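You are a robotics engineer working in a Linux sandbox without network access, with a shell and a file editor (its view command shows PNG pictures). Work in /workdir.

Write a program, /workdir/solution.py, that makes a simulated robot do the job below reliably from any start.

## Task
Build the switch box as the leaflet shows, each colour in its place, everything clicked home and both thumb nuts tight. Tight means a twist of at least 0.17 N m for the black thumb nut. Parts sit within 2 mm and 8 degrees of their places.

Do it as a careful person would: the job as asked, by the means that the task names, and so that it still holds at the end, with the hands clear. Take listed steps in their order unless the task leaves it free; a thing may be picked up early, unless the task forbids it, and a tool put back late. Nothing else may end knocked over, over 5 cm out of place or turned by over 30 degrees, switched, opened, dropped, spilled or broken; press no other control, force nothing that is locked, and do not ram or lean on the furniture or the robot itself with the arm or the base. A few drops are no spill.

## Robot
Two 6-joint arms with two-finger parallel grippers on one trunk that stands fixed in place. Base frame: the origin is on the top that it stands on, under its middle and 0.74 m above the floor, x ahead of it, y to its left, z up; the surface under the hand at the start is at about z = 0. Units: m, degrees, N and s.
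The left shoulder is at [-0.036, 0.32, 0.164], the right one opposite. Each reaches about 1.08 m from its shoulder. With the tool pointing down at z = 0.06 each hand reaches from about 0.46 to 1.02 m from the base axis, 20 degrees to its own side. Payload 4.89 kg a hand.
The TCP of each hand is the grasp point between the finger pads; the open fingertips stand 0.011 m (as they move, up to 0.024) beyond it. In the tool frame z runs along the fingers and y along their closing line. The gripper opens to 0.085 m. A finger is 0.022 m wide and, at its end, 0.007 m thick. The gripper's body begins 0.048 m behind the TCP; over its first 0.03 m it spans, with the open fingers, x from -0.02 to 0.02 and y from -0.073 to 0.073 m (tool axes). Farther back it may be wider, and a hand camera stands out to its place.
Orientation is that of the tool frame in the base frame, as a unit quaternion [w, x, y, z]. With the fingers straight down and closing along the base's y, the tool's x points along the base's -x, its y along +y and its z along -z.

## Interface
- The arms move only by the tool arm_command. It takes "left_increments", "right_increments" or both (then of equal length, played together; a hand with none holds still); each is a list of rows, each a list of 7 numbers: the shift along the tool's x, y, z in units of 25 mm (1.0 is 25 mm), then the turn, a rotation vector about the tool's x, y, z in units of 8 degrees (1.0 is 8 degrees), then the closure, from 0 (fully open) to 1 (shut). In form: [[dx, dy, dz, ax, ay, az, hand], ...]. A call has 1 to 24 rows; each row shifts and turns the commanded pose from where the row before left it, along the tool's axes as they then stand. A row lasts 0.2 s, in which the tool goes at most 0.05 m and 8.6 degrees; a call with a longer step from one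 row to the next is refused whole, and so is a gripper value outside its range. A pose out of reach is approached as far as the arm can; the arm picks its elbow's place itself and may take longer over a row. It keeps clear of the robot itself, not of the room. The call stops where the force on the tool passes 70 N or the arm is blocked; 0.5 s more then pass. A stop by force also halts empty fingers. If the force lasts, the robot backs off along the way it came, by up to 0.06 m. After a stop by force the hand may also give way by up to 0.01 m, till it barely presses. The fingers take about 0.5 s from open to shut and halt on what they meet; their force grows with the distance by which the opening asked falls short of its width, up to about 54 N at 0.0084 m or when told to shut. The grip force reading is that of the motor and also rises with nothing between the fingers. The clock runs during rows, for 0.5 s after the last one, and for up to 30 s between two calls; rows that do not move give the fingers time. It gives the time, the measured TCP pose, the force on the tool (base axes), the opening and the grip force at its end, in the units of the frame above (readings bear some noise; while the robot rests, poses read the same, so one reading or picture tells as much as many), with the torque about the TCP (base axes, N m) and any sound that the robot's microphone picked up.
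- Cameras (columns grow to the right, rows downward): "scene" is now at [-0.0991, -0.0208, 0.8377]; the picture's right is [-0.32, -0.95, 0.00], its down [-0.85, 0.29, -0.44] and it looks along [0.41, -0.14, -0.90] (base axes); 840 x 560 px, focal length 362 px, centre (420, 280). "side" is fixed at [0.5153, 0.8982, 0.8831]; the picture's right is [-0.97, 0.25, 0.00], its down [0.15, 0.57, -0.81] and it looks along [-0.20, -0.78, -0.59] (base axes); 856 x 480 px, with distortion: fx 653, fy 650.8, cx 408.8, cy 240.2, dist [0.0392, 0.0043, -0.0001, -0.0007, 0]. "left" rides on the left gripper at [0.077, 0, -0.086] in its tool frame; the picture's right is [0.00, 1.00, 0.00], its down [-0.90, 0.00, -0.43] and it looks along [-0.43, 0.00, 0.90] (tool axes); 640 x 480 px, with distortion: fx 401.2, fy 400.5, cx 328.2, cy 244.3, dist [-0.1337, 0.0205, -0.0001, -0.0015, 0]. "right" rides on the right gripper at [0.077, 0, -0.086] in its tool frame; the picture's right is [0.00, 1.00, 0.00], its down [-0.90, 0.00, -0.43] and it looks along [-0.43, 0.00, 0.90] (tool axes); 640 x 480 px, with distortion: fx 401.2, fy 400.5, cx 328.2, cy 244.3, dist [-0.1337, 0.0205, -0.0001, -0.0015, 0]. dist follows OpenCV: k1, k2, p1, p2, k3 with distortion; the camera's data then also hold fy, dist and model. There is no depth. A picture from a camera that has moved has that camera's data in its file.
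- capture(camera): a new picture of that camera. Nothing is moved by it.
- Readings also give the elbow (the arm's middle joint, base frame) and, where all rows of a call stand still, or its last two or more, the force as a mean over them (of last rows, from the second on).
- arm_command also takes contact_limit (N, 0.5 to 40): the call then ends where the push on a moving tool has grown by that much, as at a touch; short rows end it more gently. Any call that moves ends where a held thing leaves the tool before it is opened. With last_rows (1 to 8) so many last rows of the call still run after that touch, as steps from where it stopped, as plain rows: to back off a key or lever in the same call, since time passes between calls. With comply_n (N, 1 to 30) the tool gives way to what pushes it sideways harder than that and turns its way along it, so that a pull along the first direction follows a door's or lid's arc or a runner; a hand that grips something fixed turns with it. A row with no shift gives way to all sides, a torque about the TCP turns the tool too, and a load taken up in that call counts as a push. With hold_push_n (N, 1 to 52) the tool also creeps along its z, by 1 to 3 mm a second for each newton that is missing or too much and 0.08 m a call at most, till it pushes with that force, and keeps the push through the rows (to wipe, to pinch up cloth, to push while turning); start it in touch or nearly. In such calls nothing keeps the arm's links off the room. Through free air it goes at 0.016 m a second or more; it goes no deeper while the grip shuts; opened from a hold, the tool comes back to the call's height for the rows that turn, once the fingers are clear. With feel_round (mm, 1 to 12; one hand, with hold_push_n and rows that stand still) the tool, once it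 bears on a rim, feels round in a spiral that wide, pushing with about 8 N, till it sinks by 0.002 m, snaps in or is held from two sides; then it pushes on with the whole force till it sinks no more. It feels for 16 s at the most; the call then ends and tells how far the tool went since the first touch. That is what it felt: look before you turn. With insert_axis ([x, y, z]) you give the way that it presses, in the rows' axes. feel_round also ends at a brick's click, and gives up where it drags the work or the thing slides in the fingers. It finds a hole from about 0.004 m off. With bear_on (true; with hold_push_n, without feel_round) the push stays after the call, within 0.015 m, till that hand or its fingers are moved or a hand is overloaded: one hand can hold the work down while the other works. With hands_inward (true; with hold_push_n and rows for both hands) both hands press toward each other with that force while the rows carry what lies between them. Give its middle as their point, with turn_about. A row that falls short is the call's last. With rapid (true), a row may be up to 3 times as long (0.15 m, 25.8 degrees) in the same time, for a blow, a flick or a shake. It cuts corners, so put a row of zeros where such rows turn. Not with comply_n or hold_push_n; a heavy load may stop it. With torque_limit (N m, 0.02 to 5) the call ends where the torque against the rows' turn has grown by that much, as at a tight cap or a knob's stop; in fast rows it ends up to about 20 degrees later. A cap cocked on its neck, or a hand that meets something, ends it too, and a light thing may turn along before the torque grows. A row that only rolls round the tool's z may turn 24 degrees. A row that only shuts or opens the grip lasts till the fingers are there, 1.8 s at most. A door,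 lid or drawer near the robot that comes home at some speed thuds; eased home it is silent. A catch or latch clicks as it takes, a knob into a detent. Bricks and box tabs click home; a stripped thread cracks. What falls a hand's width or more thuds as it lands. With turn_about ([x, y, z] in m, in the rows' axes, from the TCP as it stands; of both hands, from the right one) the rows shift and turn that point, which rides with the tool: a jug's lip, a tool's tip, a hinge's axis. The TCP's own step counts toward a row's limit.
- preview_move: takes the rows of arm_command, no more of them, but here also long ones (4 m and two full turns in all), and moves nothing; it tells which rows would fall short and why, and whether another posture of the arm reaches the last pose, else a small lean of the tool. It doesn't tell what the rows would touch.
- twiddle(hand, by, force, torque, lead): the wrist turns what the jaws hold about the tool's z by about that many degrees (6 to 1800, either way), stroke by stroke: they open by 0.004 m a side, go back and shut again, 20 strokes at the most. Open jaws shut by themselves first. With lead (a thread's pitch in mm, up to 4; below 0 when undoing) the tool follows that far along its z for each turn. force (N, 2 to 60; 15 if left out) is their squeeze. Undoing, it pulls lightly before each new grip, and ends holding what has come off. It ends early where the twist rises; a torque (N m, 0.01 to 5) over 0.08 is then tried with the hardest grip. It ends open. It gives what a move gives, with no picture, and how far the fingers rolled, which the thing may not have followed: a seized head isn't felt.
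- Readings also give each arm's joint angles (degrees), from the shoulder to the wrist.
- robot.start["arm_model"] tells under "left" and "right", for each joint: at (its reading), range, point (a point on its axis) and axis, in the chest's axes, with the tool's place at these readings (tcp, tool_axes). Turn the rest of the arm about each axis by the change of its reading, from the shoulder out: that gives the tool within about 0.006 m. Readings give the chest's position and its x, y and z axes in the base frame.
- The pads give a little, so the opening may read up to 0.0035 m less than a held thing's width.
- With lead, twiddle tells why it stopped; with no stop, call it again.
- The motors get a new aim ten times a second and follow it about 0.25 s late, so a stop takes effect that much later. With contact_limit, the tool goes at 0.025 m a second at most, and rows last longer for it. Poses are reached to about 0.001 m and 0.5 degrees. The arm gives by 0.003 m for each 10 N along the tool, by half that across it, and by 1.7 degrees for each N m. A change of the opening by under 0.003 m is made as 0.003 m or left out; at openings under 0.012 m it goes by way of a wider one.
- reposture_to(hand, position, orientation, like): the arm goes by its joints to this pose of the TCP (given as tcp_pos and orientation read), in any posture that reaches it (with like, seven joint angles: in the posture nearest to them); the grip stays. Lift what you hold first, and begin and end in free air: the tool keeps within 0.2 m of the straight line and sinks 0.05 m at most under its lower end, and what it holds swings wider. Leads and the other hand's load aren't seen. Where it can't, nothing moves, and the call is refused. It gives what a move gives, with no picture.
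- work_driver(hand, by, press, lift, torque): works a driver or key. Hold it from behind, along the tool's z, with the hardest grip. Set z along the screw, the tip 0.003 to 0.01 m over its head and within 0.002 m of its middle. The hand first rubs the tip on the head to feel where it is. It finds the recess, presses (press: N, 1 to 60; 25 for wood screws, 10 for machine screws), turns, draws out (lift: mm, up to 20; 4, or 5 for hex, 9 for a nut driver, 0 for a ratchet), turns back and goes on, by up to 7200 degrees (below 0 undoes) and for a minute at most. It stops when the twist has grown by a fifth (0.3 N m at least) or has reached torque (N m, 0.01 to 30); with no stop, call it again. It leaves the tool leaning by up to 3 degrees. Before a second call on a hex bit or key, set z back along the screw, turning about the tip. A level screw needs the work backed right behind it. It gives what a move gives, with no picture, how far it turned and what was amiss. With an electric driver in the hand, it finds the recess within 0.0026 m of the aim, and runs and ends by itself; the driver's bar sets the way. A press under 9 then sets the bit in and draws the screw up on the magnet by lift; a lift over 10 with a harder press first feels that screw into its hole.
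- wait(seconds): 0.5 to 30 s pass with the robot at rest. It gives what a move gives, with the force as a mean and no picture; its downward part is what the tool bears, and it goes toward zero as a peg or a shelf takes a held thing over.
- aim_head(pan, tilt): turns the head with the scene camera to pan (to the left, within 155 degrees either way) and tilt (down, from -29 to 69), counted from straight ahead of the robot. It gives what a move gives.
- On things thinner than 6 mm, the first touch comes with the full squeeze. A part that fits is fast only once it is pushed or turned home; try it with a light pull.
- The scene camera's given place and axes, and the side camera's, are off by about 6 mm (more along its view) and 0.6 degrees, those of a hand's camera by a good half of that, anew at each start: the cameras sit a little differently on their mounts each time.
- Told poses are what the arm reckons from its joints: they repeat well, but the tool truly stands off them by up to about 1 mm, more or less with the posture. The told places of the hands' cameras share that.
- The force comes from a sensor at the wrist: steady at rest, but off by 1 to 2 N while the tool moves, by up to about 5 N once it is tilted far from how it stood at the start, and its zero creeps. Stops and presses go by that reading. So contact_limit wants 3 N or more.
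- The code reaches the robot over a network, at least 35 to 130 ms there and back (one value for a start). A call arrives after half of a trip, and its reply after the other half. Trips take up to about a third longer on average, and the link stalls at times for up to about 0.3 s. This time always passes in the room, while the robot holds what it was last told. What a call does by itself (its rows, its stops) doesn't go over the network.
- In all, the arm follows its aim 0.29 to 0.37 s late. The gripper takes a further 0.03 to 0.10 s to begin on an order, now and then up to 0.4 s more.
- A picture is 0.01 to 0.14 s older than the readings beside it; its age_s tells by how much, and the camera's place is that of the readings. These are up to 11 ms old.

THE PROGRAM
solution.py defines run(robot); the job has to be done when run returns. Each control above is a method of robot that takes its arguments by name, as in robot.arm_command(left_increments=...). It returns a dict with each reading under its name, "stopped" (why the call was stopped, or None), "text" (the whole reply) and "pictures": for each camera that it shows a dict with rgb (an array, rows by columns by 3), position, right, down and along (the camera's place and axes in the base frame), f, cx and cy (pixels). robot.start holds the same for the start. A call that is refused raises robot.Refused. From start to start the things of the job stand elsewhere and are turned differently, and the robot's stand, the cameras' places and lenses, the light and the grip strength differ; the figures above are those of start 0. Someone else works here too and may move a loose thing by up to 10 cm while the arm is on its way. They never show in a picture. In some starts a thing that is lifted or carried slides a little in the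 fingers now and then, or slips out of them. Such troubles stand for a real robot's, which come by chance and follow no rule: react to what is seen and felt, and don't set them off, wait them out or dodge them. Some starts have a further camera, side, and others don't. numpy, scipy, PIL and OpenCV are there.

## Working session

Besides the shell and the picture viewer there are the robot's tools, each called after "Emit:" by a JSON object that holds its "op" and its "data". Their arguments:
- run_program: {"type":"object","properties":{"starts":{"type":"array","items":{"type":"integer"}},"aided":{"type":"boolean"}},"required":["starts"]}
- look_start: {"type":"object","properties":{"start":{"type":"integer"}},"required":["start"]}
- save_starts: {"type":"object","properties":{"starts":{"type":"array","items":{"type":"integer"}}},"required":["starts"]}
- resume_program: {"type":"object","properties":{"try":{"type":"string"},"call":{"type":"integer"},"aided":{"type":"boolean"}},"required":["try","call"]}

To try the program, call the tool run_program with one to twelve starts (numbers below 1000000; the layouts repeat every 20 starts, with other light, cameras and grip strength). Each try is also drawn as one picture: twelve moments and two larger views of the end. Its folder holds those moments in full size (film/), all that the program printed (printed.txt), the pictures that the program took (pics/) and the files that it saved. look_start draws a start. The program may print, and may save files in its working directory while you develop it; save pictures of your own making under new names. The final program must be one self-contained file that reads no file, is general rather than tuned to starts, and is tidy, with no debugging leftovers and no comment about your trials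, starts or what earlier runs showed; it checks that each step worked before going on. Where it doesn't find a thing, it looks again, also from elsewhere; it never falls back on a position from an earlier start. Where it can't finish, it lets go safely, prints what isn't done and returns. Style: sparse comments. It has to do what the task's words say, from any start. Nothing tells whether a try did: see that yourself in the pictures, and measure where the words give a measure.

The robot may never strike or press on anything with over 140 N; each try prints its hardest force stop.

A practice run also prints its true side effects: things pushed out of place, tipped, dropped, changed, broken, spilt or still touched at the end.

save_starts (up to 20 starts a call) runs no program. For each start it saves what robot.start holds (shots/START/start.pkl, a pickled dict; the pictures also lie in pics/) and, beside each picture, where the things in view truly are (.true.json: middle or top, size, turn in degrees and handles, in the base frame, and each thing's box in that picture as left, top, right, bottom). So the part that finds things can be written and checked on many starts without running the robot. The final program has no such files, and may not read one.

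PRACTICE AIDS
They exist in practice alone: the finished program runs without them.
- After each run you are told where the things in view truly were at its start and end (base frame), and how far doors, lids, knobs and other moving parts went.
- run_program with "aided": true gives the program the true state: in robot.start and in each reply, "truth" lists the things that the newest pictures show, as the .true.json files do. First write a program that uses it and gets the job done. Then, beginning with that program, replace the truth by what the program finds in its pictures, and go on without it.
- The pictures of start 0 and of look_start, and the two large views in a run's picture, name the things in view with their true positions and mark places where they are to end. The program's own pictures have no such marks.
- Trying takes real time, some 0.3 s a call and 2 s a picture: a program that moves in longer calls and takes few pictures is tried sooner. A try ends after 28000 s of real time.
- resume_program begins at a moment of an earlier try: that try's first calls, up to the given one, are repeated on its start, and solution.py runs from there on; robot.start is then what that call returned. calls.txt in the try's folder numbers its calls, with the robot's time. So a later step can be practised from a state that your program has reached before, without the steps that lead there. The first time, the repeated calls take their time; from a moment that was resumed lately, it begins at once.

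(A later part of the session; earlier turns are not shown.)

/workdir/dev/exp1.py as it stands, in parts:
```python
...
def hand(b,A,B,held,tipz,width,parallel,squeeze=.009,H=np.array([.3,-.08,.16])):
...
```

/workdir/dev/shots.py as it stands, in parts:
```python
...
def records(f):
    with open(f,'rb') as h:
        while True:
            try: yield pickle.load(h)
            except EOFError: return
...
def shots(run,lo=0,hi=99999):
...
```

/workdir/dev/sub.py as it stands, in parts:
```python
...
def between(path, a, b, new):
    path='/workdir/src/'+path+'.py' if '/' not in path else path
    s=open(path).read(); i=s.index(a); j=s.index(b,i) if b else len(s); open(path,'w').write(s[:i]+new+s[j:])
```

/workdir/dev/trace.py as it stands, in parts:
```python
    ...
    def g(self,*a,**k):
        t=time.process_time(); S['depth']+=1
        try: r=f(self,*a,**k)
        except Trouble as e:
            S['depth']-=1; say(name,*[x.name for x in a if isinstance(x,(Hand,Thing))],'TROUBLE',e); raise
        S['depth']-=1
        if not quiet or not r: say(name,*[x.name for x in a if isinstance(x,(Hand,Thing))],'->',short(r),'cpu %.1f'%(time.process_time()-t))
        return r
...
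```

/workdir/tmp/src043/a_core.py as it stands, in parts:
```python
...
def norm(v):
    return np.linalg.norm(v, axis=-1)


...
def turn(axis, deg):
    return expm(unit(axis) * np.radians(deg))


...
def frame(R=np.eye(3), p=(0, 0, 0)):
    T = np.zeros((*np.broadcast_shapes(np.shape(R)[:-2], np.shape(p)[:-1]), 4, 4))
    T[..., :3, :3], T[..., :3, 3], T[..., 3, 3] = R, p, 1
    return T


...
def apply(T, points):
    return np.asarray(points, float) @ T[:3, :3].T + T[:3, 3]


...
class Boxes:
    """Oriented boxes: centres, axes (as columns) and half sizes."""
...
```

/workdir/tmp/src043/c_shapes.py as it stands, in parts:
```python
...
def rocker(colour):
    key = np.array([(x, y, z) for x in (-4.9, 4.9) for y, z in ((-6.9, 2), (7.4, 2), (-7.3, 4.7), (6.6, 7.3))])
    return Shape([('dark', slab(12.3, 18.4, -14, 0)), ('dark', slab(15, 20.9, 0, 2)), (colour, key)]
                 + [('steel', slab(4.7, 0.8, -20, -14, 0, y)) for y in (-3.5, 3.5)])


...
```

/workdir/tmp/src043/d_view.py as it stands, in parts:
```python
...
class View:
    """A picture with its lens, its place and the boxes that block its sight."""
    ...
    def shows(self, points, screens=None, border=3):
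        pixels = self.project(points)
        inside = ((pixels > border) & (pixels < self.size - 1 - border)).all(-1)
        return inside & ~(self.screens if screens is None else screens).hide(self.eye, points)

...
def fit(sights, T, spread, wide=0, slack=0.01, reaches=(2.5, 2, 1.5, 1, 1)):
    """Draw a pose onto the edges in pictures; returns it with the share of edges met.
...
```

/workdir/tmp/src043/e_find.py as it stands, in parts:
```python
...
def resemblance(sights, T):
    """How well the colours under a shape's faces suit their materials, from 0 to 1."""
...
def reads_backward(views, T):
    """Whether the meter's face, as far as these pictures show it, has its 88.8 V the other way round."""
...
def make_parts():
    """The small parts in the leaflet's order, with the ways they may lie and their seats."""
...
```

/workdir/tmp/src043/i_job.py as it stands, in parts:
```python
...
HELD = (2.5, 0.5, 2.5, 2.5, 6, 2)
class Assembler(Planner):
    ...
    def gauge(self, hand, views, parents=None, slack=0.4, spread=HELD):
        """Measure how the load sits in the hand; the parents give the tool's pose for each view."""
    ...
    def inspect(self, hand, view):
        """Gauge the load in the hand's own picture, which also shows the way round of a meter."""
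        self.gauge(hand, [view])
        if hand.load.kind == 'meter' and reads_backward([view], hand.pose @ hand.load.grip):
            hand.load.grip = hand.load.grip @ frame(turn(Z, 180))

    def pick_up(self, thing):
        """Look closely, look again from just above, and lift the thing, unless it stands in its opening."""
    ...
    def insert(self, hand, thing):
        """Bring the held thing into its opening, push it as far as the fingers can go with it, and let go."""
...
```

```bash
cd /workdir && cat src/c_shapes.py; cat dev/shots.py; cat dev/pic.py
```

```text
# ---------------------------------------------------------------- shapes of the things (millimetres)

def block(x0, x1, y0, y1, z0, z1):
    return np.array(list(itertools.product((x0, x1), (y0, y1), (z0, z1))), float)


def slab(long, wide, z0, z1, x=0.0, y=0.0):
    return block(x - long / 2, x + long / 2, y - wide / 2, y + wide / 2, z0, z1)


def lathe(profile, x=0.0, y=0.0, sides=16):
    """From pairs of diameter and height."""
    a = (np.arange(sides) + 0.5) * 2 * np.pi / sides
    r = (1 + 1 / np.cos(np.pi / sides)) / 4
    return np.array([(x + d * r * np.cos(t), y + d * r * np.sin(t), z) for d, z in profile for t in a])


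class Shape:
    """Convex solids, each with its material. Marks take up no room; stains have no clear edge either."""

    def __init__(self, solids, marks=(), stains=()):
        planes, edges, sides, self.spans, self.materials = [], [], [], [], []
        for k, (material, points) in enumerate([*solids, *marks, *stains]):
            hull = ConvexHull(points * MM)
            _, pick, face = np.unique(hull.equations.round(6) + 0.0, axis=0, return_index=True, return_inverse=True)
            for i, j in itertools.product(range(len(face)), range(3)):
                if face[i] < face[hull.neighbors[i, j]] and k < len(solids) + len(marks):
                    edges.append(hull.points[np.delete(hull.simplices[i], j)])
                    sides.append(len(planes) + face[[i, hull.neighbors[i, j]]])
            self.spans.append(slice(len(planes), len(planes) + len(pick)))
            self.materials += [material] * len(pick)
            planes += list(hull.equations[pick])
        self.normals, self.offsets = np.array(planes)[:, :3], -np.array(planes)[:, 3]
        self.edges, self.sides, self.materials = np.array(edges), np.array(sides), np.array(self.materials + [''])
        self.points = np.concatenate([points for _, points in solids]) * MM
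        self.boxes = Boxes.spans([np.c_[points.min(0), points.max(0)] for _, points in solids])
        self.middle = (self.points.min(0) + self.points.max(0)) / 2
        self.size = np.ptp(self.points, axis=0)
        self.radius = norm(self.points - self.middle).max()

    def cast(self, eyes, rays):
        """The face that each ray meets first, or -1."""
        room = (self.offsets[:, None] - self.normals @ np.reshape(eyes, (-1, 3)).T).astype(np.float32)
        slope = self.normals.astype(np.float32) @ rays.T.astype(np.float32)
        slope[slope == 0] = 1e-9
        far = room / slope
        enter, leave = np.where(slope < 0, far, 0), np.where(slope > 0, far, 9)
        depth, face = np.full(len(rays), 9.0), np.full(len(rays), -1)
        for span in self.spans:
            first = enter[span].max(0)
            hit = np.flatnonzero((first < leave[span].min(0)) & (first < depth))
            depth[hit], face[hit] = first[hit], span.start + enter[span][:, hit].argmax(0)
        return face


PLATE, SOCKET, DECK, STUD, FOAM = 4.3, 14.0, 56.0, 71.5, 13.0
FUSE_X = {'blue': -10, 'red': 14, 'yellow': 38, 'brown': 62}
PANEL_X = {'red': -4, 'green': 20, 'yellow': 44, 'blue': 68}
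PITCH = 24 * MM

CHASSIS = Shape([('steel', slab(250.2, 59.4, 0, PLATE)), ('dark', slab(28, 22, PLATE, SOCKET, -52)),
                 ('brown', block(-38, 68.2, 14, 19, PLATE, PLATE + 1.5))]
                + [('dark', slab(12, 26, PLATE, SOCKET, x)) for x in FUSE_X.values()]
                + [('stud', lathe([(4.8, PLATE), (4.8, STUD)], x, sides=10)) for x in (-97, 97)])
COVER = Shape([('grey', slab(220, 56, 0, DECK))],
              [('hole', slab(45.5, 26.4, DECK, DECK + 0.02, -52))]
              + [('hole', slab(12.8, 18.8, DECK, DECK + 0.02, x, -9)) for x in PANEL_X.values()]
              + [('hole', lathe([(10, DECK), (10, DECK + 0.02)], x, 17)) for x in PANEL_X.values()]
              + [('hole', lathe([(6, DECK), (6, DECK + 0.02)], x, sides=10)) for x in (-97, 97)])
TRAY = Shape([('steel', slab(208.7, 137, 0, FOAM - 1)), ('dark', slab(203.3, 131.6, 1, FOAM))])
LEAFLET = Shape([('grey', np.r_[block(0, 2, -210, 210, 0, 0), block(148, 150, -210, 210, 257, 257)])])
RELAY = Shape([('dark', slab(22.4, 15, 0, 24.7)), ('brass', slab(6.1, 0.8, -7.3, 0, 6.05))]
              + [('brass', slab(0.8, 5, -7.3, 0, -7.05, y)) for y in (-4.2, 4.2)])
NUT = Shape([('dark', lathe([(24.7, 5.8), (24.7, 14.9), (22.6, 16)], sides=24)), ('brass', lathe([(13, 0), (13, 5.8)]))],
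            [('black', lathe([(5.6, -0.02), (5.6, 16.02)], sides=10))])
METER = Shape([('dark', slab(47.7, 28.9, 0, 3.5)), ('dark', slab(45, 26, -17.3, 0))], stains=[('wine', slab(40, 21, 3.5, 3.52))])


def fuse(colour):
    return Shape([(colour, slab(4, 18.2, 0, 10.2)), (colour, slab(4.9, 18.8, 10.2, 12.2))]
                 + [('steel', np.r_[slab(0.7, 5.1, -5.4, 0, 0, y), slab(0.3, 3.4, -6.4, 0, 0, y)]) for y in (-4.65, 4.65)])


def rocker(colour):
    key = np.array([(x, y, z) for x in (-4.9, 4.9) for y, z in ((-6.9, 2), (7.4, 2), (-7.3, 4.7), (6.6, 7.3))])
    return Shape([('dark', slab(12.3, 18.4, -14, 0)), ('dark', slab(15, 20.9, 0, 2)), (colour, key)]
                 + [('steel', slab(4.7, 0.8, -20, -14, 0, y)) for y in (-3.5, 3.5)])


def lamp(colour):
    return Shape([('dark', lathe([(8, -17.1), (9.6, -15.6), (9.6, 0)])), ('stud', lathe([(12.6, 0), (12.6, 2.1)])),
                  (colour, lathe([(10.7, 2.1), (10.7, 8.2), (8.9, 10.6), (4, 11.5)]))])


def pads(width):
    h, t = width / 2 / MM + 0.05, tip(width) / MM
    rim = [(k * (6 + 5.1 * np.cos(a)), t - 5.1 + 5.1 * np.sin(a)) for k in (-1, 1) for a in np.linspace(0, np.pi / 2, 6)]
    return Shape([(material, np.array([(x, k * (h + y), z) for x, z in rim + [(-11.1, t - 37.6), (11.1, t - 37.6)] for y in depths]))
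                  for k in (-1, 1) for material, depths in (('dark', (0, 1.55)), ('grey', (1.55, 6.5)))])
import pickle,glob,cv2,numpy as np,sys
code=''.join(open(f).read() for f in sorted(glob.glob('/workdir/src/[a-z]_*.py'))); open('/workdir/tmp/all.py','w').write(code)
exec(compile(code,'/workdir/tmp/all.py','exec'))
np.set_printoptions(suppress=True,precision=2,linewidth=200)
def records(f):
    with open(f,'rb') as h:
        while True:
            try: yield pickle.load(h)
            except EOFError: return
def rundir(run): return sorted(glob.glob('/workdir/runs/%s*'%run))[-1]
def shots(run,lo=0,hi=99999):
    out=[]
    for r in records(rundir(run)+'/shots.pkl'):
        if lo<=r['call']<=hi:
            v=View.__new__(View); v.__dict__.update(r['view']); v.screens=Boxes(**r['view']['screens']); v.rgb=cv2.imdecode(r['png'],1); v.call=r['call']; v.hand=r['hand']
            v.things=[Thing('chassis',CHASSIS),Thing('cover',COVER,seat=(0,0,PLATE)),Thing('tray',TRAY)]+make_parts()
            for t,(T,g,p) in zip(v.things,r['things']):
                t.T,t.grip,t.placed=T,g,p
                for h in r['hands']:
                    if h[4]==t.name: t.T=h[0]@g
            v.hands=r['hands']; v.by={t.name:t for t in v.things}; out.append(v)
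    return out
def crop(v,p,mm=30,size=330,draw=(),gain=1.0):
    c=v.project(p); r=mm*.401/norm(v.eye-p); sc=size/2/r
    up=v.project(p+.001*Z)-c; a=np.arctan2(up[0],-up[1]) if abs(unit(v.eye-p)[2])<.9 else 0
    R=np.array([[np.cos(a),np.sin(a)],[-np.sin(a),np.cos(a)]])*sc; M=np.c_[R,size/2-R@c]
    im=cv2.warpAffine(v.rgb,M,(size,size),flags=cv2.INTER_CUBIC); im=np.clip(255*(im*(gain*120/v.mat[1])/255)**.8,0,255).astype(np.uint8)
    for shape,T in draw:
        q,_,w=outline(v,shape,T,v.screens)
        for x in (v.project(apply(T,q))@R.T+M[:,2])*16: cv2.circle(im,(int(x[0]),int(x[1])),9,(255,0,255),-1,cv2.LINE_AA,4)
    cv2.putText(im,'%d %s'%(v.call,v.hand),(2,13),0,.5,(255,255,0),1); return im
def save(ims,cols=4):
    ims=list(ims)
    while len(ims)%cols: ims.append(ims[0]*0)
    cv2.imwrite('/workdir/tmp/m.png',np.vstack([np.hstack(ims[i:i+cols]) for i in range(0,len(ims),cols)])[...,::-1])
class Stub:
    class Refused(Exception): pass
def bench(run,v):
    """An Assembler in the state of this shot."""
    start=pickle.load(open('/workdir/shots/0/start.pkl','rb')); r=Stub(); r.start=start; b=Assembler(r)
    st=pickle.load(open(sorted(glob.glob(rundir(run)+'/state*.pkl'))[0],'rb'))
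    b.furniture=Boxes(**st['furniture']); b.mat=Chart.__new__(Chart); b.mat.__dict__.update(st['mat']); b.last=dict(start)
    for t,s in zip(b.things,v.things): t.T,t.grip,t.placed=s.T,s.grip,s.placed
    for h,(T,w,q,mount,load) in zip(b.hands,v.hands):
        b.last.update({h.name+'_tcp_pos':T[:3,3],h.name+'_orientation':np.roll(Rotation.from_matrix(T[:3,:3]).as_quat(),1),h.name+'_grip_width':w,h.name+'_joint angles':np.insert(q,2,0)})
        h.aim,h.mount,h.load=T,mount,next((t for t in b.things if t.name==load),None)
    b.by={t.name:t for t in b.things}; return b
# pic.py run lo hi 'thing name'|x,y,z(mm) [mm] [max] [draw 0/1]: crops round a thing with its model
import sys; sys.path.insert(0,'/workdir/dev')
from shots import *
a=sys.argv; vs=shots(a[1],int(a[2]),int(a[3])); mm=float(a[5]) if len(a)>5 else 30; n=int(a[6]) if len(a)>6 else 8; dr=len(a)<=7 or a[7]=='1'
ims=[]
for v in vs:
    if ',' in a[4]: p=np.array(eval(a[4]))*MM; d=()
    else:
        t=v.by[a[4]]
        if t.T is None: continue
        p=t.centre; d=[(t.shape,t.T)]*dr
    if v.shows(p[None],Boxes())[0]: ims.append(crop(v,p,mm,draw=d))
save(ims[:n]); print(len(ims))
```

```bash
cd /workdir && export OMP_NUM_THREADS=1 OPENBLAS_NUM_THREADS=1; sed -n 255,290p runs/043_start137/log.txt | cut -c1-220; grep -n "green rocker" runs/043_start137/printed.txt | head; ls runs/043_start137; python3 dev/pic.py 043_start137 541 620 'green rocker' 30 12
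```

```text
1104.9 #527  left 9.53 side [-0.05  0.12] F [0.5 0.3 0.4]
1104.9 #527 enter right red rocker -> True cpu 0.0
1107.7 #530 bear 1.1:-1(1,1) 0.1:-1(1,0) 0.1:-1(1,0)
1117.5 #539    !  heard: snap
1118.4 #540  bear 8.1:0(0,0) 3.7:1(0,-0) 3.2:8(-0,-1) 2.6:16(0,0) 1.4:25(-1,-1)* 1.9:4(-1,-0)
1118.4 #540 press right red rocker -> True cpu 0.0
1119.6 #541 ===== green rocker None
1170.1 #575    spot grocker 0.15 yrocker 0.51 brocker 0.44 rlamp 0.35 glamp 0.38 ylamp 0.29 blamp 0.24
1170.1 #575   take_stock -> None cpu 15.3
1170.1 #575  search green rocker -> None cpu 15.3
1170.1 #575  any_pick green rocker -> pick right w12.3 o23.3 tilt0 p[ 4.7  0.  30.9] cpu 0.2
1185.4 #577    spot grocker 0.46
1185.4 #577  any_pick green rocker -> pick right w20.9 o31.9 tilt0 p[ 0.   0.  20.4] cpu 0.0
1188.3 #579  confirm False merit 0.51 0.16 change [0. 0. 0.] at [ 309.5 -127.3   13.7] low 0.0 up [-0.  0.  1.]
1188.3 #579  any_pick green rocker -> pick right w20.9 o31.9 tilt0 p[ 0.   0.  20.4] cpu 0.0
1190.5 #581    spot grocker 0.42
1190.5 #581  any_pick green rocker -> pick right w20.9 o31.9 tilt5 p[ 0.   0.  20.4] cpu 0.0
1193.3 #583  confirm True merit 0.57 0.47 change [-0.2 -0.1 -0. ] at [ 310.8 -128.8   20.3] low 6.3 up [-0.05  0.07  1.  ]
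1206.4 #592  lift 46.9 47.0:-0(-0,-1) 47.3:-12(-2,1) 47.9:-24(-2,-2) 59.2:-1(-0,0) 104.9:-1(-0,-1)
1206.4 #592 pick_up green rocker -> right cpu 17.8
1206.4 #593 gauge right 1 merit 0.36 change [-0.47 -0.05 -0.14  0.12  0.42 -0.  ] w 20.7
1211.9 #595 register 0.89 [-1.08  0.13 -0.66  0.04  0.31  0.1 ]
1211.9 #595 gauge right 1 merit 0.41 change [-0.   -0.15 -0.04 -1.   -0.17 -0.11] w 20.7
1225.2 #600 register 0.85 [ 0.2   0.34  0.14  0.15  0.05 -0.11]
1225.2 #600 register 0.90 [ 0.59  0.98  0.27  0.47 -0.31 -0.05]
1225.2 #600 gauge right 2 merit 0.37 change [ 0.73 -0.07 -1.11 -0.33 -0.06 -0.08] w 20.7
1230.1 #604  left 10.25 side [-0.24 -0.02] F [0.7 0.  0.3]
1230.1 #604 enter right green rocker -> True cpu 0.0
1232.9 #607 bear 1.1:-0(-1,-0) -0.1:0(-1,0) -0.1:-0(-0,0)
1242.8 #616    !  heard: snap
1243.7 #617  bear 7.2:0(0,-0) 4.1:0(0,0) 3.0:6(0,-1) 2.6:18(1,1) 1.7:25(1,0)* 2.2:2(1,0)
1243.7 #617 press right green rocker -> True cpu 0.0
1244.9 #618 ===== yellow rocker [154. -44.   7.]
1244.9 #618  any_pick yellow rocker -> pick right w18.4 o29.4 tilt0 p[17.7  0.  17.3] cpu 0.2
1250.0 #620    spot yrocker 0.63
1250.0 #620  any_pick yellow rocker -> pick right w18.4 o29.4 tilt0 p[17.7  0.  17.3] cpu 0.2
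calls.txt
film
film.png
log.txt
moves.pkl
ov
pics
printed.txt
shots.pkl
solution.py
state129.pkl
state186.pkl
state243.pkl
state288.pkl
state323.pkl
state34.pkl
state392.pkl
state451.pkl
state488.pkl
state541.pkl
state618.pkl
state663.pkl
state714.pkl
state762.pkl
state804.pkl
state854.pkl
state87.pkl
9
```

View /workdir/tmp/m.png

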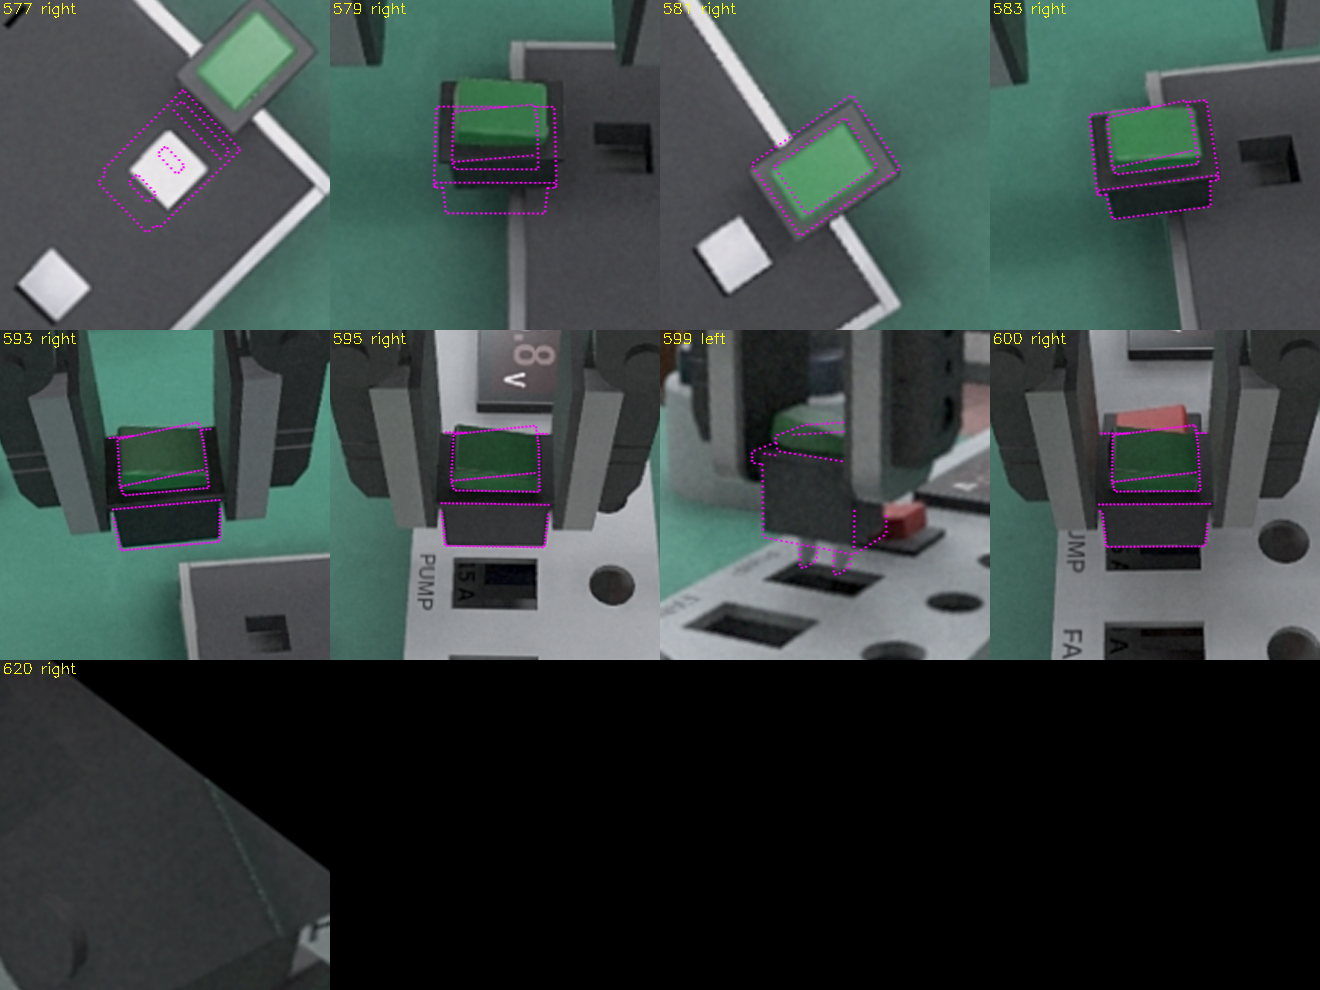

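```bash
cd /workdir && cat src/d_view.py; grep -n "def squared" -A14 src/*.py; grep -n "def centred" -A10 src/*.py; grep -n "FITS = " -B3 -A12 src/*.py; grep -n "def final_grips" -A22 src/*.py
```

```text
# ---------------------------------------------------------------- pictures

def camera_pose(picture):
    u, _, v = np.linalg.svd(np.array([picture['right'], picture['down'], picture['along']], float).T)
    return frame(u @ v, picture['position'])


class View:
    """A picture with its lens, its place and the boxes that block its sight."""

    def __init__(self, picture, T=None):
        self.rgb = np.ascontiguousarray(picture['rgb'][..., :3])
        self.T = camera_pose(picture) if T is None else T
        self.focal = np.array([picture['f'], picture.get('fy', picture['f'])], float)
        self.centre = np.array([picture['cx'], picture['cy']], float)
        self.dist = np.array(picture.get('dist', [0] * 5), float)
        self.size = np.array(self.rgb.shape[1::-1])
        self.screens, self.trust = Boxes(), None
        self.mat = mat_colour([self])

    @property
    def eye(self):
        return self.T[:3, 3]

    def light(self):
        return cv2.GaussianBlur((self.rgb.astype(np.float32) / 255) ** 2.2, (0, 0), 0.6)

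    def colour(self):
        """Scaled so that the mat has its usual colour."""
        return cv2.GaussianBlur(self.rgb.astype(np.float32), (0, 0), 0.7) * (np.array([0.545, 1, 0.83]) / self.mat).astype(np.float32)

    def project(self, points):
        q = (np.asarray(points, float) - self.eye) @ self.T[:3, :3]
        depth = np.maximum(q[..., 2], 1e-3)
        x, y = q[..., 0] / depth, q[..., 1] / depth
        r = np.minimum(x * x + y * y, 2.0)
        k1, k2, p1, p2, k3 = self.dist
        gain = 1 + r * (k1 + r * (k2 + r * k3))
        bent = np.stack([x * gain + 2 * p1 * x * y + p2 * (r + 2 * x * x), y * gain + p1 * (r + 2 * y * y) + 2 * p2 * x * y], -1)
        return bent * self.focal + self.centre

    def shows(self, points, screens=None, border=3):
        pixels = self.project(points)
        inside = ((pixels > border) & (pixels < self.size - 1 - border)).all(-1)
        return inside & ~(self.screens if screens is None else screens).hide(self.eye, points)

    def sample(self, image, pixels, how=cv2.INTER_LINEAR):
        return cv2.remap(image, np.clip(pixels, -9, 9999).astype(np.float32), None, how, borderMode=cv2.BORDER_REPLICATE)


def mat_colour(views):
    rgb = np.concatenate([view.rgb[::8, ::8].reshape(-1, 3) for view in views]).astype(float)
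    green = (rgb[:, 1] > 1.25 * rgb[:, 0]) & (rgb[:, 1] > 1.03 * rgb[:, 2]) & (rgb[:, 1] > 40)
    return np.median(rgb[green], 0) if green.sum() > 100 else np.array([60.0, 112, 93])


def outline(view, shape, T, screens):
    """Points on the edges that the view shows, with their normals in the picture and their worth."""
    eye = apply(inv(T), view.eye)
    front = (shape.normals @ eye > shape.offsets)[shape.sides]
    sharp = dot(*shape.normals[shape.sides.T]) < 0.7
    keep = (front.sum(1) == 1) | (front.all(1) & sharp)
    ends, sides = shape.edges[keep], shape.sides[keep]
    pixels = view.project(apply(T, ends))
    length = np.minimum(norm(pixels[:, 1] - pixels[:, 0]), 900)
    counts = np.ceil(length / max(2.0, length.sum() / 900)).astype(int) * (length > 0.4)
    edge = np.repeat(np.arange(len(ends)), counts)
    share = (np.arange(len(edge)) - (np.cumsum(counts) - counts)[edge] + 0.5) / counts[edge]
    along = (ends[:, 1] - ends[:, 0])[edge]
    points = ends[edge, 0] + share[:, None] * along
    rays = points - eye
    across = unit(cross(along, rays)) * norm(rays)[:, None] / view.focal[0]
    faces = shape.cast(eye, np.concatenate([rays + k * across for k in (-0.03, 0.03, -2, 2)])).reshape(4, -1)
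    own = (faces[:2, :, None] == sides[edge]).any((0, 2))
    other = shape.materials[faces[0]] != shape.materials[faces[1]]
    crease = dot(*shape.normals[faces[:2]]) < 0.7
    roomy = (shape.materials[faces[:2]] == shape.materials[faces[2:]]).all(0)
    worth = own * np.where(other, np.where(roomy, 1, 0.4), 0.3 * crease * (faces[:2] == faces[2:]).all(0))
    worth *= np.minimum((length / np.maximum(counts, 1))[edge] / 2, 1)
    keep = (worth > 0) & view.shows(apply(T, points), screens, 6)
    points, across = points[keep], across[keep]
    normals = unit(view.project(apply(T, points + across)) - view.project(apply(T, points)))
    tangents = unit(view.project(apply(T, points + 0.01 * along[keep])) - view.project(apply(T, points)))
    return points, unit(normals - dot(normals, tangents)[:, None] * tangents), worth[keep]


def steps(view, pixels, normals, reach):
    """Steps in colour along each normal, in half pixels: how far off they lie and how clear they are."""
    offsets = np.arange(-2 * reach - 2, 2 * reach + 3) / 2
    lines = pixels[:, None] + offsets[:, None] * normals[:, None]
    colour = sum(view.sample(view.light, lines + k * normals[:, None, ::-1] * [1, -1], cv2.INTER_CUBIC) for k in (-0.8, 0.8)) / 2
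    rise = norm(colour[:, 2:] - colour[:, :-2])
    contrast = (rise / (norm(colour[:, 2:] + colour[:, :-2]) / 2 + 0.25 * view.light[::16, ::16].mean()))[:, 1:-1]
    a, b, c = rise[:, :-2], rise[:, 1:-1], rise[:, 2:]
    places = offsets[2:-2] + 0.25 * np.clip((a - c) / np.minimum(a - 2 * b + c, -1e-9), -1, 1)
    trust = 1 if view.trust is None else view.sample(view.trust, lines[:, 2:-2])
    return places, trust * contrast ** 2 / (contrast ** 2 + 0.08 ** 2) * ((b >= a) & (b > c))


def linearise(sights, T, shifts, reach):
    """For each edge point: its pixels per move of T and per shift or swelling of a picture, its worth and the steps near it."""
    parts = []
    for k, (view, shape, parent, screens) in enumerate(sights):
        points, normals, worth = outline(view, shape, parent @ T, screens)
        if len(points):
            pixels = view.project(apply(parent @ T, points))
            slope = np.stack([dot(view.project(apply(parent @ moved(T, 1e-5 * e), points)) - pixels, normals) for e in (X, Y, Z)], 1) / 1e-5
            arms = (points - sights[0][1].middle) @ T[:3, :3].T
            out = (pixels - pixels.mean(0)) / (norm(pixels.std(0)) + 1)
            J = np.c_[slope, cross(arms, slope), np.kron(np.eye(len(sights))[k], np.c_[normals, dot(out, normals)])]
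            parts.append((J, worth, *steps(view, pixels + shifts[3 * k:3 * k + 2] + shifts[3 * k + 2] * out, normals, reach)))
    return [np.concatenate(column) for column in zip(*parts)]


def nudged(T, middle, step):
    R = expm(step[3:]) @ T[:3, :3]
    return frame(R, apply(T, middle) + step[:3] - R @ middle)


def best_jump(J, worth, clear, spread):
    """Try random moves for the one that meets the most steps."""
    random = np.random.default_rng(0)
    some = random.choice(len(J), 300, p=worth / worth.sum())
    J, clear, middle = J[some], clear[some], clear.shape[1] // 2
    moves = random.normal(size=(2500, 6)) * 1.3
    for blur, jitter in ((5, 0.25), (3.5, 0.12), (2.5, 0.06), (2, 0)):
        table = cv2.GaussianBlur(clear, (0, 1), blur) * blur * 2.5
        cells = np.clip(np.rint(2 * (moves * spread) @ J.T).astype(int) + middle, 0, 2 * middle)
        merit = np.minimum(table, 1)[np.arange(len(J)), cells].mean(1) - 0.004 * (moves ** 2).sum(1)
        best = moves[np.argsort(-merit)[:40]]
        moves = np.r_[best, np.repeat(best, 20, 0) + random.normal(size=(800, 6)) * jitter]
    return best[0] * spread


def fit(sights, T, spread, wide=0, slack=0.01, reaches=(2.5, 2, 1.5, 1, 1)):
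    """Draw a pose onto the edges in pictures; returns it with the share of edges met.

    A sight is a view, a shape, the frame that T counts from and the boxes that hide the shape. Spread tells how
    far T may be off along (mm) and about (degrees) that frame's axes. Wide is a first search and slack the error
    of each picture, both in pixels.
    """
    start, middle, share = T, sights[0][1].middle, 0.0
    shifts = np.zeros(3 * len(sights))
    slack = np.minimum((shifts[::3] + slack)[:, None], (9, 9, 0.25))
    spread = np.r_[np.array(spread, float) * np.repeat([MM, np.pi / 180], 3), slack.ravel()]
    if wide and (found := linearise(sights, T, shifts, wide)):
        T = nudged(T, middle, best_jump(found[0][:, :6], found[1], found[3], spread[:6]))
    for reach in reaches:
        if not (found := linearise(sights, T, shifts, int(2 * reach) + 1)):
            return start, 0.0
        J, worth, places, clear = found
        off = np.r_[apply(T, middle) - apply(start, middle), logm(T[:3, :3] @ start[:3, :3].T), shifts]
        step = np.zeros(len(off))
        for _ in range(4):
            left = places - (J @ step)[:, None]
            pick = np.arange(len(J)), (clear * np.exp(-0.5 * (left / reach) ** 2)).argmax(1)
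            weight = worth * clear[pick] / (1 + (left[pick] / (0.7 * reach)) ** 2) ** 2 / reach ** 2
            step = np.linalg.solve((J.T * weight) @ J + np.diag(spread ** -2), (J.T * weight) @ places[pick] - off / spread ** 2)
        T, shifts = nudged(T, middle, step[:6]), shifts + step[6:]
        share = (worth * clear[pick] * np.exp(-0.5 * (left[pick] / 0.7) ** 2)).sum() / worth.sum()
    return T, share
src/h_grasp.py:26:def squared(thing, T, line):
src/h_grasp.py-27-    """The same pose of a round thing, with its y axis as near to the line as can be."""
src/h_grasp.py-28-    return frame(axes(line + 1e-6 * T[:3, 1], T[:3, 2]), T[:3, 3]) if thing.round else T
src/h_grasp.py-29-
src/h_grasp.py-30-
src/h_grasp.py-31-def centred(thing, grip):
src/h_grasp.py-32-    """A grip as flat pads force it: square to the closing line and in its middle."""
src/h_grasp.py-33-    grip = squared(thing, grip, Y)
src/h_grasp.py-34-    line = grip[:3, np.argmax(abs(grip[1, :3]))]
src/h_grasp.py-35-    R = expm(cross(line * np.sign(line[1]), Y)) @ grip[:3, :3]
src/h_grasp.py-36-    return frame(R, apply(grip, thing.shape.middle) * [1, 0, 1] - R @ thing.shape.middle)
src/h_grasp.py-37-
src/h_grasp.py-38-
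src/h_grasp.py-39-def pinch(thing, R, tips):
src/h_grasp.py-40-    """Width and bearing area for pads with axes R whose ends lie at tips, all in the thing's frame."""
src/h_grasp.py:31:def centred(thing, grip):
src/h_grasp.py-32-    """A grip as flat pads force it: square to the closing line and in its middle."""
src/h_grasp.py-33-    grip = squared(thing, grip, Y)
src/h_grasp.py-34-    line = grip[:3, np.argmax(abs(grip[1, :3]))]
src/h_grasp.py-35-    R = expm(cross(line * np.sign(line[1]), Y)) @ grip[:3, :3]
src/h_grasp.py-36-    return frame(R, apply(grip, thing.shape.middle) * [1, 0, 1] - R @ thing.shape.middle)
src/h_grasp.py-37-
src/h_grasp.py-38-
src/h_grasp.py-39-def pinch(thing, R, tips):
src/h_grasp.py-40-    """Width and bearing area for pads with axes R whose ends lie at tips, all in the thing's frame."""
src/h_grasp.py-41-    k = np.argmax(abs(R[:, 1]))
src/h_grasp.py-5-# For setting each kind in: the closing line, the width there, the height of the fingertips on the thing, how far
src/h_grasp.py-6-# above its seat it meets the rim and how far above it the fingers have to let go (mm).
src/h_grasp.py-7-Fit = collections.namedtuple('Fit', 'across width tips entry stop')
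src/h_grasp.py:8:FITS = {'fuse': Fit(X, 4.9, 6.8, 6.4, 0), 'relay': Fit(Y, 15, 12.5, 7.3, 0), 'cover': Fit(Y, 56, 36, 13.2, 0),
src/h_grasp.py-9-        'nut': Fit(Y, 24.7, 7, 10.8, 4), 'meter': Fit(Y, 28.9, -2.5, 17.3, 3.5), 'rocker': Fit(Y, 20.9, -4, 14, 5),
src/h_grasp.py-10-        'lamp': Fit(Y, 10.7, 3.2, 17.1, 0)}
src/h_grasp.py-11-Pick = collections.namedtuple('Pick', 'hand grip width opening')
src/h_grasp.py-12-
src/h_grasp.py-13-
src/h_grasp.py-14-def spins(thing, step=90):
src/h_grasp.py-15-    """The turns that leave a thing as it is."""
src/h_grasp.py-16-    return [frame(turn(Z, a)) for a in (range(0, 360, step) if thing.round else [0])]
src/h_grasp.py-17-
src/h_grasp.py-18-
src/h_grasp.py-19-def final_grips(thing, step=90):
src/h_grasp.py-20-    """Poses of a thing in the tool frame from which it can be set in."""
src/h_grasp.py:19:def final_grips(thing, step=90):
src/h_grasp.py-20-    """Poses of a thing in the tool frame from which it can be set in."""
src/h_grasp.py-21-    way = FITS[thing.kind]
src/h_grasp.py-22-    tools = [frame(axes(k * way.across, -Z), (way.tips * MM + tip(way.width * MM)) * Z) for k in ((1,) if thing.round else (1, -1))]
src/h_grasp.py-23-    return [inv(spin @ tool) for spin in spins(thing, step) for tool in tools]
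src/h_grasp.py-24-
src/h_grasp.py-25-
src/h_grasp.py-26-def squared(thing, T, line):
src/h_grasp.py-27-    """The same pose of a round thing, with its y axis as near to the line as can be."""
src/h_grasp.py-28-    return frame(axes(line + 1e-6 * T[:3, 1], T[:3, 2]), T[:3, 3]) if thing.round else T
src/h_grasp.py-29-
src/h_grasp.py-30-
src/h_grasp.py-31-def centred(thing, grip):
src/h_grasp.py-32-    """A grip as flat pads force it: square to the closing line and in its middle."""
src/h_grasp.py-33-    grip = squared(thing, grip, Y)
src/h_grasp.py-34-    line = grip[:3, np.argmax(abs(grip[1, :3]))]
src/h_grasp.py-35-    R = expm(cross(line * np.sign(line[1]), Y)) @ grip[:3, :3]
src/h_grasp.py-36-    return frame(R, apply(grip, thing.shape.middle) * [1, 0, 1] - R @ thing.shape.middle)
src/h_grasp.py-37-
src/h_grasp.py-38-
src/h_grasp.py-39-def pinch(thing, R, tips):
src/h_grasp.py-40-    """Width and bearing area for pads with axes R whose ends lie at tips, all in the thing's frame."""
src/h_grasp.py-41-    k = np.argmax(abs(R[:, 1]))
```

```bash
cd /workdir && export OMP_NUM_THREADS=1 OPENBLAS_NUM_THREADS=1; cat > tmp/rk.py <<'EOF'
import sys; sys.path.insert(0,'/workdir/dev')
from shots import *
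import os
out=[]
for d in sorted(glob.glob('/workdir/runs/04[23]_start*'))[int(sys.argv[1])::2]:
    run=os.path.basename(d)
    for r in records(d+'/shots.pkl'):
        hs=[(n,h) for n,h in zip(('left','right'),r['hands']) if h[4] and 'rocker' in h[4]]
        if not hs: continue
        out.append((run,r))
pickle.dump(out,open('/workdir/tmp/rk%s.pkl'%sys.argv[1],'wb')); print(len(out))
EOF
python3 tmp/rk.py 0 & python3 tmp/rk.py 1; wait; sed -n 1,60p dev/trace.py | grep -n "shots" 
```

```text
341
345
```

```bash
cd /workdir && export OMP_NUM_THREADS=1 OPENBLAS_NUM_THREADS=1; cat > tmp/rk2.py <<'EOF'
import sys; sys.path.insert(0,'/workdir/dev')
from shots import *
k=int(sys.argv[1])
names=['chassis','cover','tray']+[t.name for t in make_parts()]
parts={t.name:t for t in make_parts()}
def load(r):
    v=View.__new__(View); v.__dict__.update(r['view']); v.screens=Boxes(**r['view']['screens']); v.rgb=cv2.imdecode(r['png'],1); v.call=r['call']; v.hand=r['hand']; return v
res=[]
for run,r in pickle.load(open('/workdir/tmp/rk%d.pkl'%k,'rb')):
    v=load(r)
    for n,h in zip(('left','right'),r['hands']):
        if h[4] and 'rocker' in h[4]:
            thing=parts[h[4]]; g=r['things'][names.index(h[4])][1]
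            if not v.shows(apply(h[0]@g,thing.shape.middle)[None],Boxes())[0] or norm(v.eye-h[0][:3,3])>.35: continue
            sights=[(v,thing.shape,h[0],v.screens)]
            row=[]
            for G in (g,g@frame(turn(Z,180))):
                rs=[fit(sights,G,np.multiply(HELD,k),wide,np.array(.4)) for k,wide in ((0.4,0),(1,14))]
                T,share=max(rs,key=lambda f:f[1])
                row.append((T,share,resemblance(sights,T)))
            res.append((run,r['call'],v.hand,n,h[4],h[0],row))
pickle.dump(res,open('/workdir/tmp/rkres%d.pkl'%k,'wb'))
EOF
time (python3 tmp/rk2.py 0 & python3 tmp/rk2.py 1; wait); cat > tmp/rk3.py <<'EOF'
import pickle,numpy as np
res=sum((pickle.load(open('/workdir/tmp/rkres%d.pkl'%k,'rb')) for k in (0,1)),[])
print(len(res))
for own in (True,False):
    rows=[]
    for run,call,vh,h,name,P,row in res:
        if (vh==h)!=own: continue
        a,b=row
        rows.append((b[1]*b[2]**.5/max(a[1]*a[2]**.5,1e-3),run,call,name,round(a[1],2),round(b[1],2),round(a[2],2),round(b[2],2),np.round(a[0][:3,2],1)))
    rows.sort(key=lambda r:-r[0]); print(own,len(rows),np.percentile([r[0] for r in rows],[5,25,50,75,95]).round(2))
    for r in rows[:14]: print('%.2f'%r[0],*r[1:])
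EOF
python3 tmp/rk3.py
```

```text
686
True 494 [0.81 0.83 0.86 0.88 0.93]
1.20 043_start137 593 green rocker 0.66 0.8 0.3 0.3 [-0.  0. -1.]
1.19 043_start137 595 green rocker 0.68 0.81 0.37 0.37 [-0. -0. -1.]
1.19 043_start137 600 green rocker 0.67 0.79 0.33 0.33 [-0. -0. -1.]
1.10 043_start130 1082 blue rocker 0.41 0.45 0.34 0.35 [-1.   0.  -0.1]
1.02 043_start112 618 yellow rocker 0.81 0.83 0.09 0.09 [ 0.6 -0.  -0.8]
0.98 042_start119 720 green rocker 0.74 0.73 0.78 0.77 [ 1.   0.  -0.1]
0.98 042_start107 659 yellow rocker 0.62 0.61 0.24 0.24 [-0.  0. -1.]
0.97 043_start125 477 red rocker 0.77 0.76 0.55 0.53 [-1.   0.  -0.1]
0.96 042_start101 660 green rocker 0.58 0.56 0.24 0.24 [ 0. -0. -1.]
0.96 043_start137 523 red rocker 0.72 0.7 0.36 0.36 [-0. -0. -1.]
0.95 042_start120 605 green rocker 0.61 0.59 0.37 0.37 [ 0. -0. -1.]
0.95 042_start119 716 green rocker 0.76 0.73 0.59 0.57 [ 1.   0.  -0.1]
0.95 042_start117 532 red rocker 0.77 0.73 0.57 0.56 [ 0.  0. -1.]
0.95 042_start117 807 blue rocker 0.71 0.66 0.63 0.66 [-1.  -0.  -0.1]
False 192 [0.82 0.88 0.92 0.95 1.  ]
1.10 042_start101 611 red rocker 0.69 0.71 0.32 0.36 [-0.  0. -1.]
1.09 043_start137 599 green rocker 0.64 0.72 0.27 0.26 [-0.  0. -1.]
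1.05 043_start118 700 blue rocker 0.68 0.71 0.51 0.51 [-0. -0. -1.]
1.03 043_start121 568 green rocker 0.8 0.83 0.58 0.58 [ 0. -0. -1.]
1.02 043_start134 690 blue rocker 0.67 0.69 0.68 0.67 [ 1.   0.  -0.1]
1.01 043_start137 645 yellow rocker 0.74 0.75 0.4 0.4 [ 0.  0. -1.]
1.01 043_start113 702 blue rocker 0.7 0.71 0.6 0.59 [-1.   0.  -0.1]
1.01 043_start116 636 blue rocker 0.82 0.82 0.41 0.41 [-0.  0. -1.]
1.00 042_start111 589 red rocker 0.79 0.8 0.52 0.52 [-0. -0. -1.]
1.00 042_start106 538 green rocker 0.76 0.75 0.58 0.6 [ 0. -0. -1.]
1.00 042_start104 580 yellow rocker 0.76 0.76 0.35 0.35 [-0. -0. -1.]
1.00 042_start104 625 blue rocker 0.89 0.89 0.38 0.38 [ 0. -0. -1.]
1.00 043_start137 522 red rocker 0.86 0.86 0.42 0.42 [-0.  0. -1.]
1.00 042_start111 734 blue rocker 0.82 0.82 0.64 0.64 [ 0.  0. -1.]
real	0m32.507s
user	1m0.518s
sys	0m2.612s
```

```bash
cd /workdir && python3 - <<'EOF'
import sys; sys.path.insert(0,'/workdir/dev')
from sub import *
between('i_job','    def inspect(self, hand, view):','    def pick_up(self, thing):','''    def inspect(self, hand, view):
        """Gauge the load in the hand's own picture, which also shows the way round of a meter or a rocker."""
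        merit, thing = self.gauge(hand, [view]), hand.load
        grip, backward = thing.grip, thing.grip @ frame(turn(Z, 180))
        if thing.kind == 'meter' and reads_backward([view], hand.pose @ grip):
            thing.grip = backward
        elif thing.kind == 'rocker' and grip[2, 2] < -0.9:
            thing.grip = backward
            if self.gauge(hand, [view]) < max(1.04 * merit, 0.2):
                thing.grip = grip

''')
EOF
sed -n '/def inspect/,/def pick_up/p' src/i_job.py; cat dev/sub.py; dev/log.sh 043_start130 225 620 . 190 | grep -v "register\|=====" | head -120
```

```text
    def inspect(self, hand, view):
        """Gauge the load in the hand's own picture, which also shows the way round of a meter or a rocker."""
        merit, thing = self.gauge(hand, [view]), hand.load
        grip, backward = thing.grip, thing.grip @ frame(turn(Z, 180))
        if thing.kind == 'meter' and reads_backward([view], hand.pose @ grip):
            thing.grip = backward
        elif thing.kind == 'rocker' and grip[2, 2] < -0.9:
            thing.grip = backward
            if self.gauge(hand, [view]) < max(1.04 * merit, 0.2):
                thing.grip = grip

    def pick_up(self, thing):
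def sub(path, old, new, n=1):
    path='/workdir/src/'+path+'.py' if '/' not in path else path
    s=open(path).read(); assert s.count(old)>=1, (path, old); open(path,'w').write(s.replace(old,new,n))
def between(path, a, b, new):
    path='/workdir/src/'+path+'.py' if '/' not in path else path
    s=open(path).read(); i=s.index(a); j=s.index(b,i) if b else len(s); open(path,'w').write(s[:i]+new+s[j:])
#226 any_pick relay -> pick left w22.4 o33.4 tilt15 p[5.6 0. 18.4]
#231 spot rrelay 0.66
#231 any_pick relay -> pick left w22.4 o33.4 tilt15 p[-5.6 0. 18.4]
#235 confirm True merit 0.66 0.59 change [-0.1 0.3 0.5] at [212.2 -422.2 8.] low 0.4 up [-0. 1. -0.]
#241 lift 27.3 39.3:-1(-1,-0) 82.6:-1(-1,-1)
#241 pick_up relay -> left
#242 gauge left 1 merit 0.55 change [-0.55 0.1 -0.13 0.64 0.22 -1.11] w 22.8
#242 suits left relay -> False
#246 gauge left 2 merit 0.52 change [-0.04 0.05 -0.26 -0.14 1.9 -0.34] w 22.8
#251 hand_over left relay -> True
#252 gauge right 1 merit 0.55 change [-1.11 -0.25 0.93 0.68 -1.13 -1.04] w 15.6
#256 gauge right 1 merit 0.53 change [-0.52 0.03 3.61 -0.89 1.48 0.44] w 15.1
#256 suits right relay -> False
#256 SETBACK relay it sits badly in the hand
#256 recover relay -> None
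#257 gauge right 1 merit 0.60 change [-0.14 -0. 0.22 -0.07 0.08 0.01] w 15.1
#257 suits right relay -> False
#257 meeting right relay -> None
#257 hand_over right relay -> False
#262 put_down right -> None
#262 any_pick relay -> pick right w15.0 o26.0 tilt0 p[-0. 0. 33.5]
#264 spot rrelay 0.16
#264 locate relay -> False
#264 spot rrelay 0.15
#264 locate relay -> False
#264 sight right relay -> None
#267 spot rrelay 0.12
#269 spot rrelay 0.20
#269 locate relay -> False
#269 spot rrelay 0.20
#269 locate relay -> False
#269 sight left relay -> None
#300 spot rrelay 0.29 fnut 0.61 snut 0.47 mmeter 0.49 rrocker 0.47 grocker 0.45 yrocker 0.44 brocker 0.41 rlamp 0.31 glamp 0.38 ylamp 0.34 blamp 0.39
#300 take_stock -> None cpu 18.2
#300 search relay -> None cpu 20.6
#300 any_pick relay -> pick right w15.0 o26.0 tilt0 p[0. -0. 33.5]
#302 spot rrelay 0.12
#302 locate relay -> False
#302 spot rrelay 0.17
#302 locate relay -> False
#302 sight right relay -> None
#306 spot rrelay 0.19
#309 spot rrelay 0.18
#309 locate relay -> False
#309 spot rrelay 0.44
#309 search relay -> None
#309 any_pick relay -> pick left w15.0 o26.0 tilt1 p[-0. 0. 33.5]
#311 spot rrelay 0.07
#311 locate relay -> False
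#311 spot rrelay 0.11
#311 locate relay -> False
#311 sight left relay -> None
#314 spot rrelay 0.23
#316 spot rrelay 0.19
#316 locate relay -> False
#316 spot rrelay 0.36
#316 search relay -> None
#316 any_pick relay -> pick left w15.0 o26.0 tilt0 p[-0. 0. 33.5]
#318 spot rrelay 0.13
#318 locate relay -> False
#318 spot rrelay 0.14
#318 locate relay -> False
#318 sight left relay -> None
#321 spot rrelay 0.25
#323 spot rrelay 0.17
#323 locate relay -> False
#323 spot rrelay 0.45
#323 search relay -> None
#323 any_pick relay -> pick left w15.0 o26.0 tilt1 p[-0. 0. 33.5]
#325 spot rrelay 0.17
#325 locate relay -> False
#325 spot rrelay 0.17
#325 locate relay -> False
#325 sight left relay -> None
#328 spot rrelay 0.15
#330 spot rrelay 0.18
#330 locate relay -> False
#330 spot rrelay 0.45
#330 search relay -> None
#330 any_pick relay -> pick left w15.0 o26.0 tilt1 p[-0. 0. 33.5]
#332 spot rrelay 0.08
#332 locate relay -> False
#332 spot rrelay 0.15
#332 locate relay -> False
#332 sight left relay -> None
#335 spot rrelay 0.11
#337 spot rrelay 0.20
#337 locate relay -> False
#337 spot rrelay 0.21
#337 locate relay -> False
#337 sight left relay -> None
#369 spot rrelay 0.13 fnut 0.61 snut 0.49 mmeter 0.48 rrocker 0.46 grocker 0.43 yrocker 0.48 brocker 0.40 rlamp 0.29 glamp 0.37 ylamp 0.36 blamp 0.36
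#369 take_stock -> None cpu 17.5
#369 search relay -> None cpu 20.6
#369 any_pick relay -> pick right w15.0 o26.0 tilt2 p[0. -0. 33.5]
#371 spot rrelay 0.19
#371 locate relay -> False
#371 spot rrelay 0.21
#371 locate relay -> False
#371 sight right relay -> None
#374 spot rrelay 0.20
#376 spot rrelay 0.17
#376 locate relay -> False
#376 spot rrelay 0.21
#376 locate relay -> False
#376 sight right relay -> None
#407 spot rrelay 0.29 fnut 0.59 snut 0.47 mmeter 0.51 rrocker 0.44 grocker 0.45 yrocker 0.46 brocker 0.42 rlamp 0.32 glamp 0.36 ylamp 0.35 blamp 0.38
#407 take_stock -> None cpu 15.6
#407 search relay -> None cpu 18.5
#407 any_pick relay -> pick right w15.0 o26.0 tilt0 p[0. -0. 33.5]
#409 spot rrelay 0.11
#409 locate relay -> False
#409 spot rrelay 0.23
#409 locate relay -> False
#409 sight right relay -> None
#413 spot rrelay 0.18
#415 spot rrelay 0.19
#415 locate relay -> False
#415 spot rrelay 0.47
#415 search relay -> None
```

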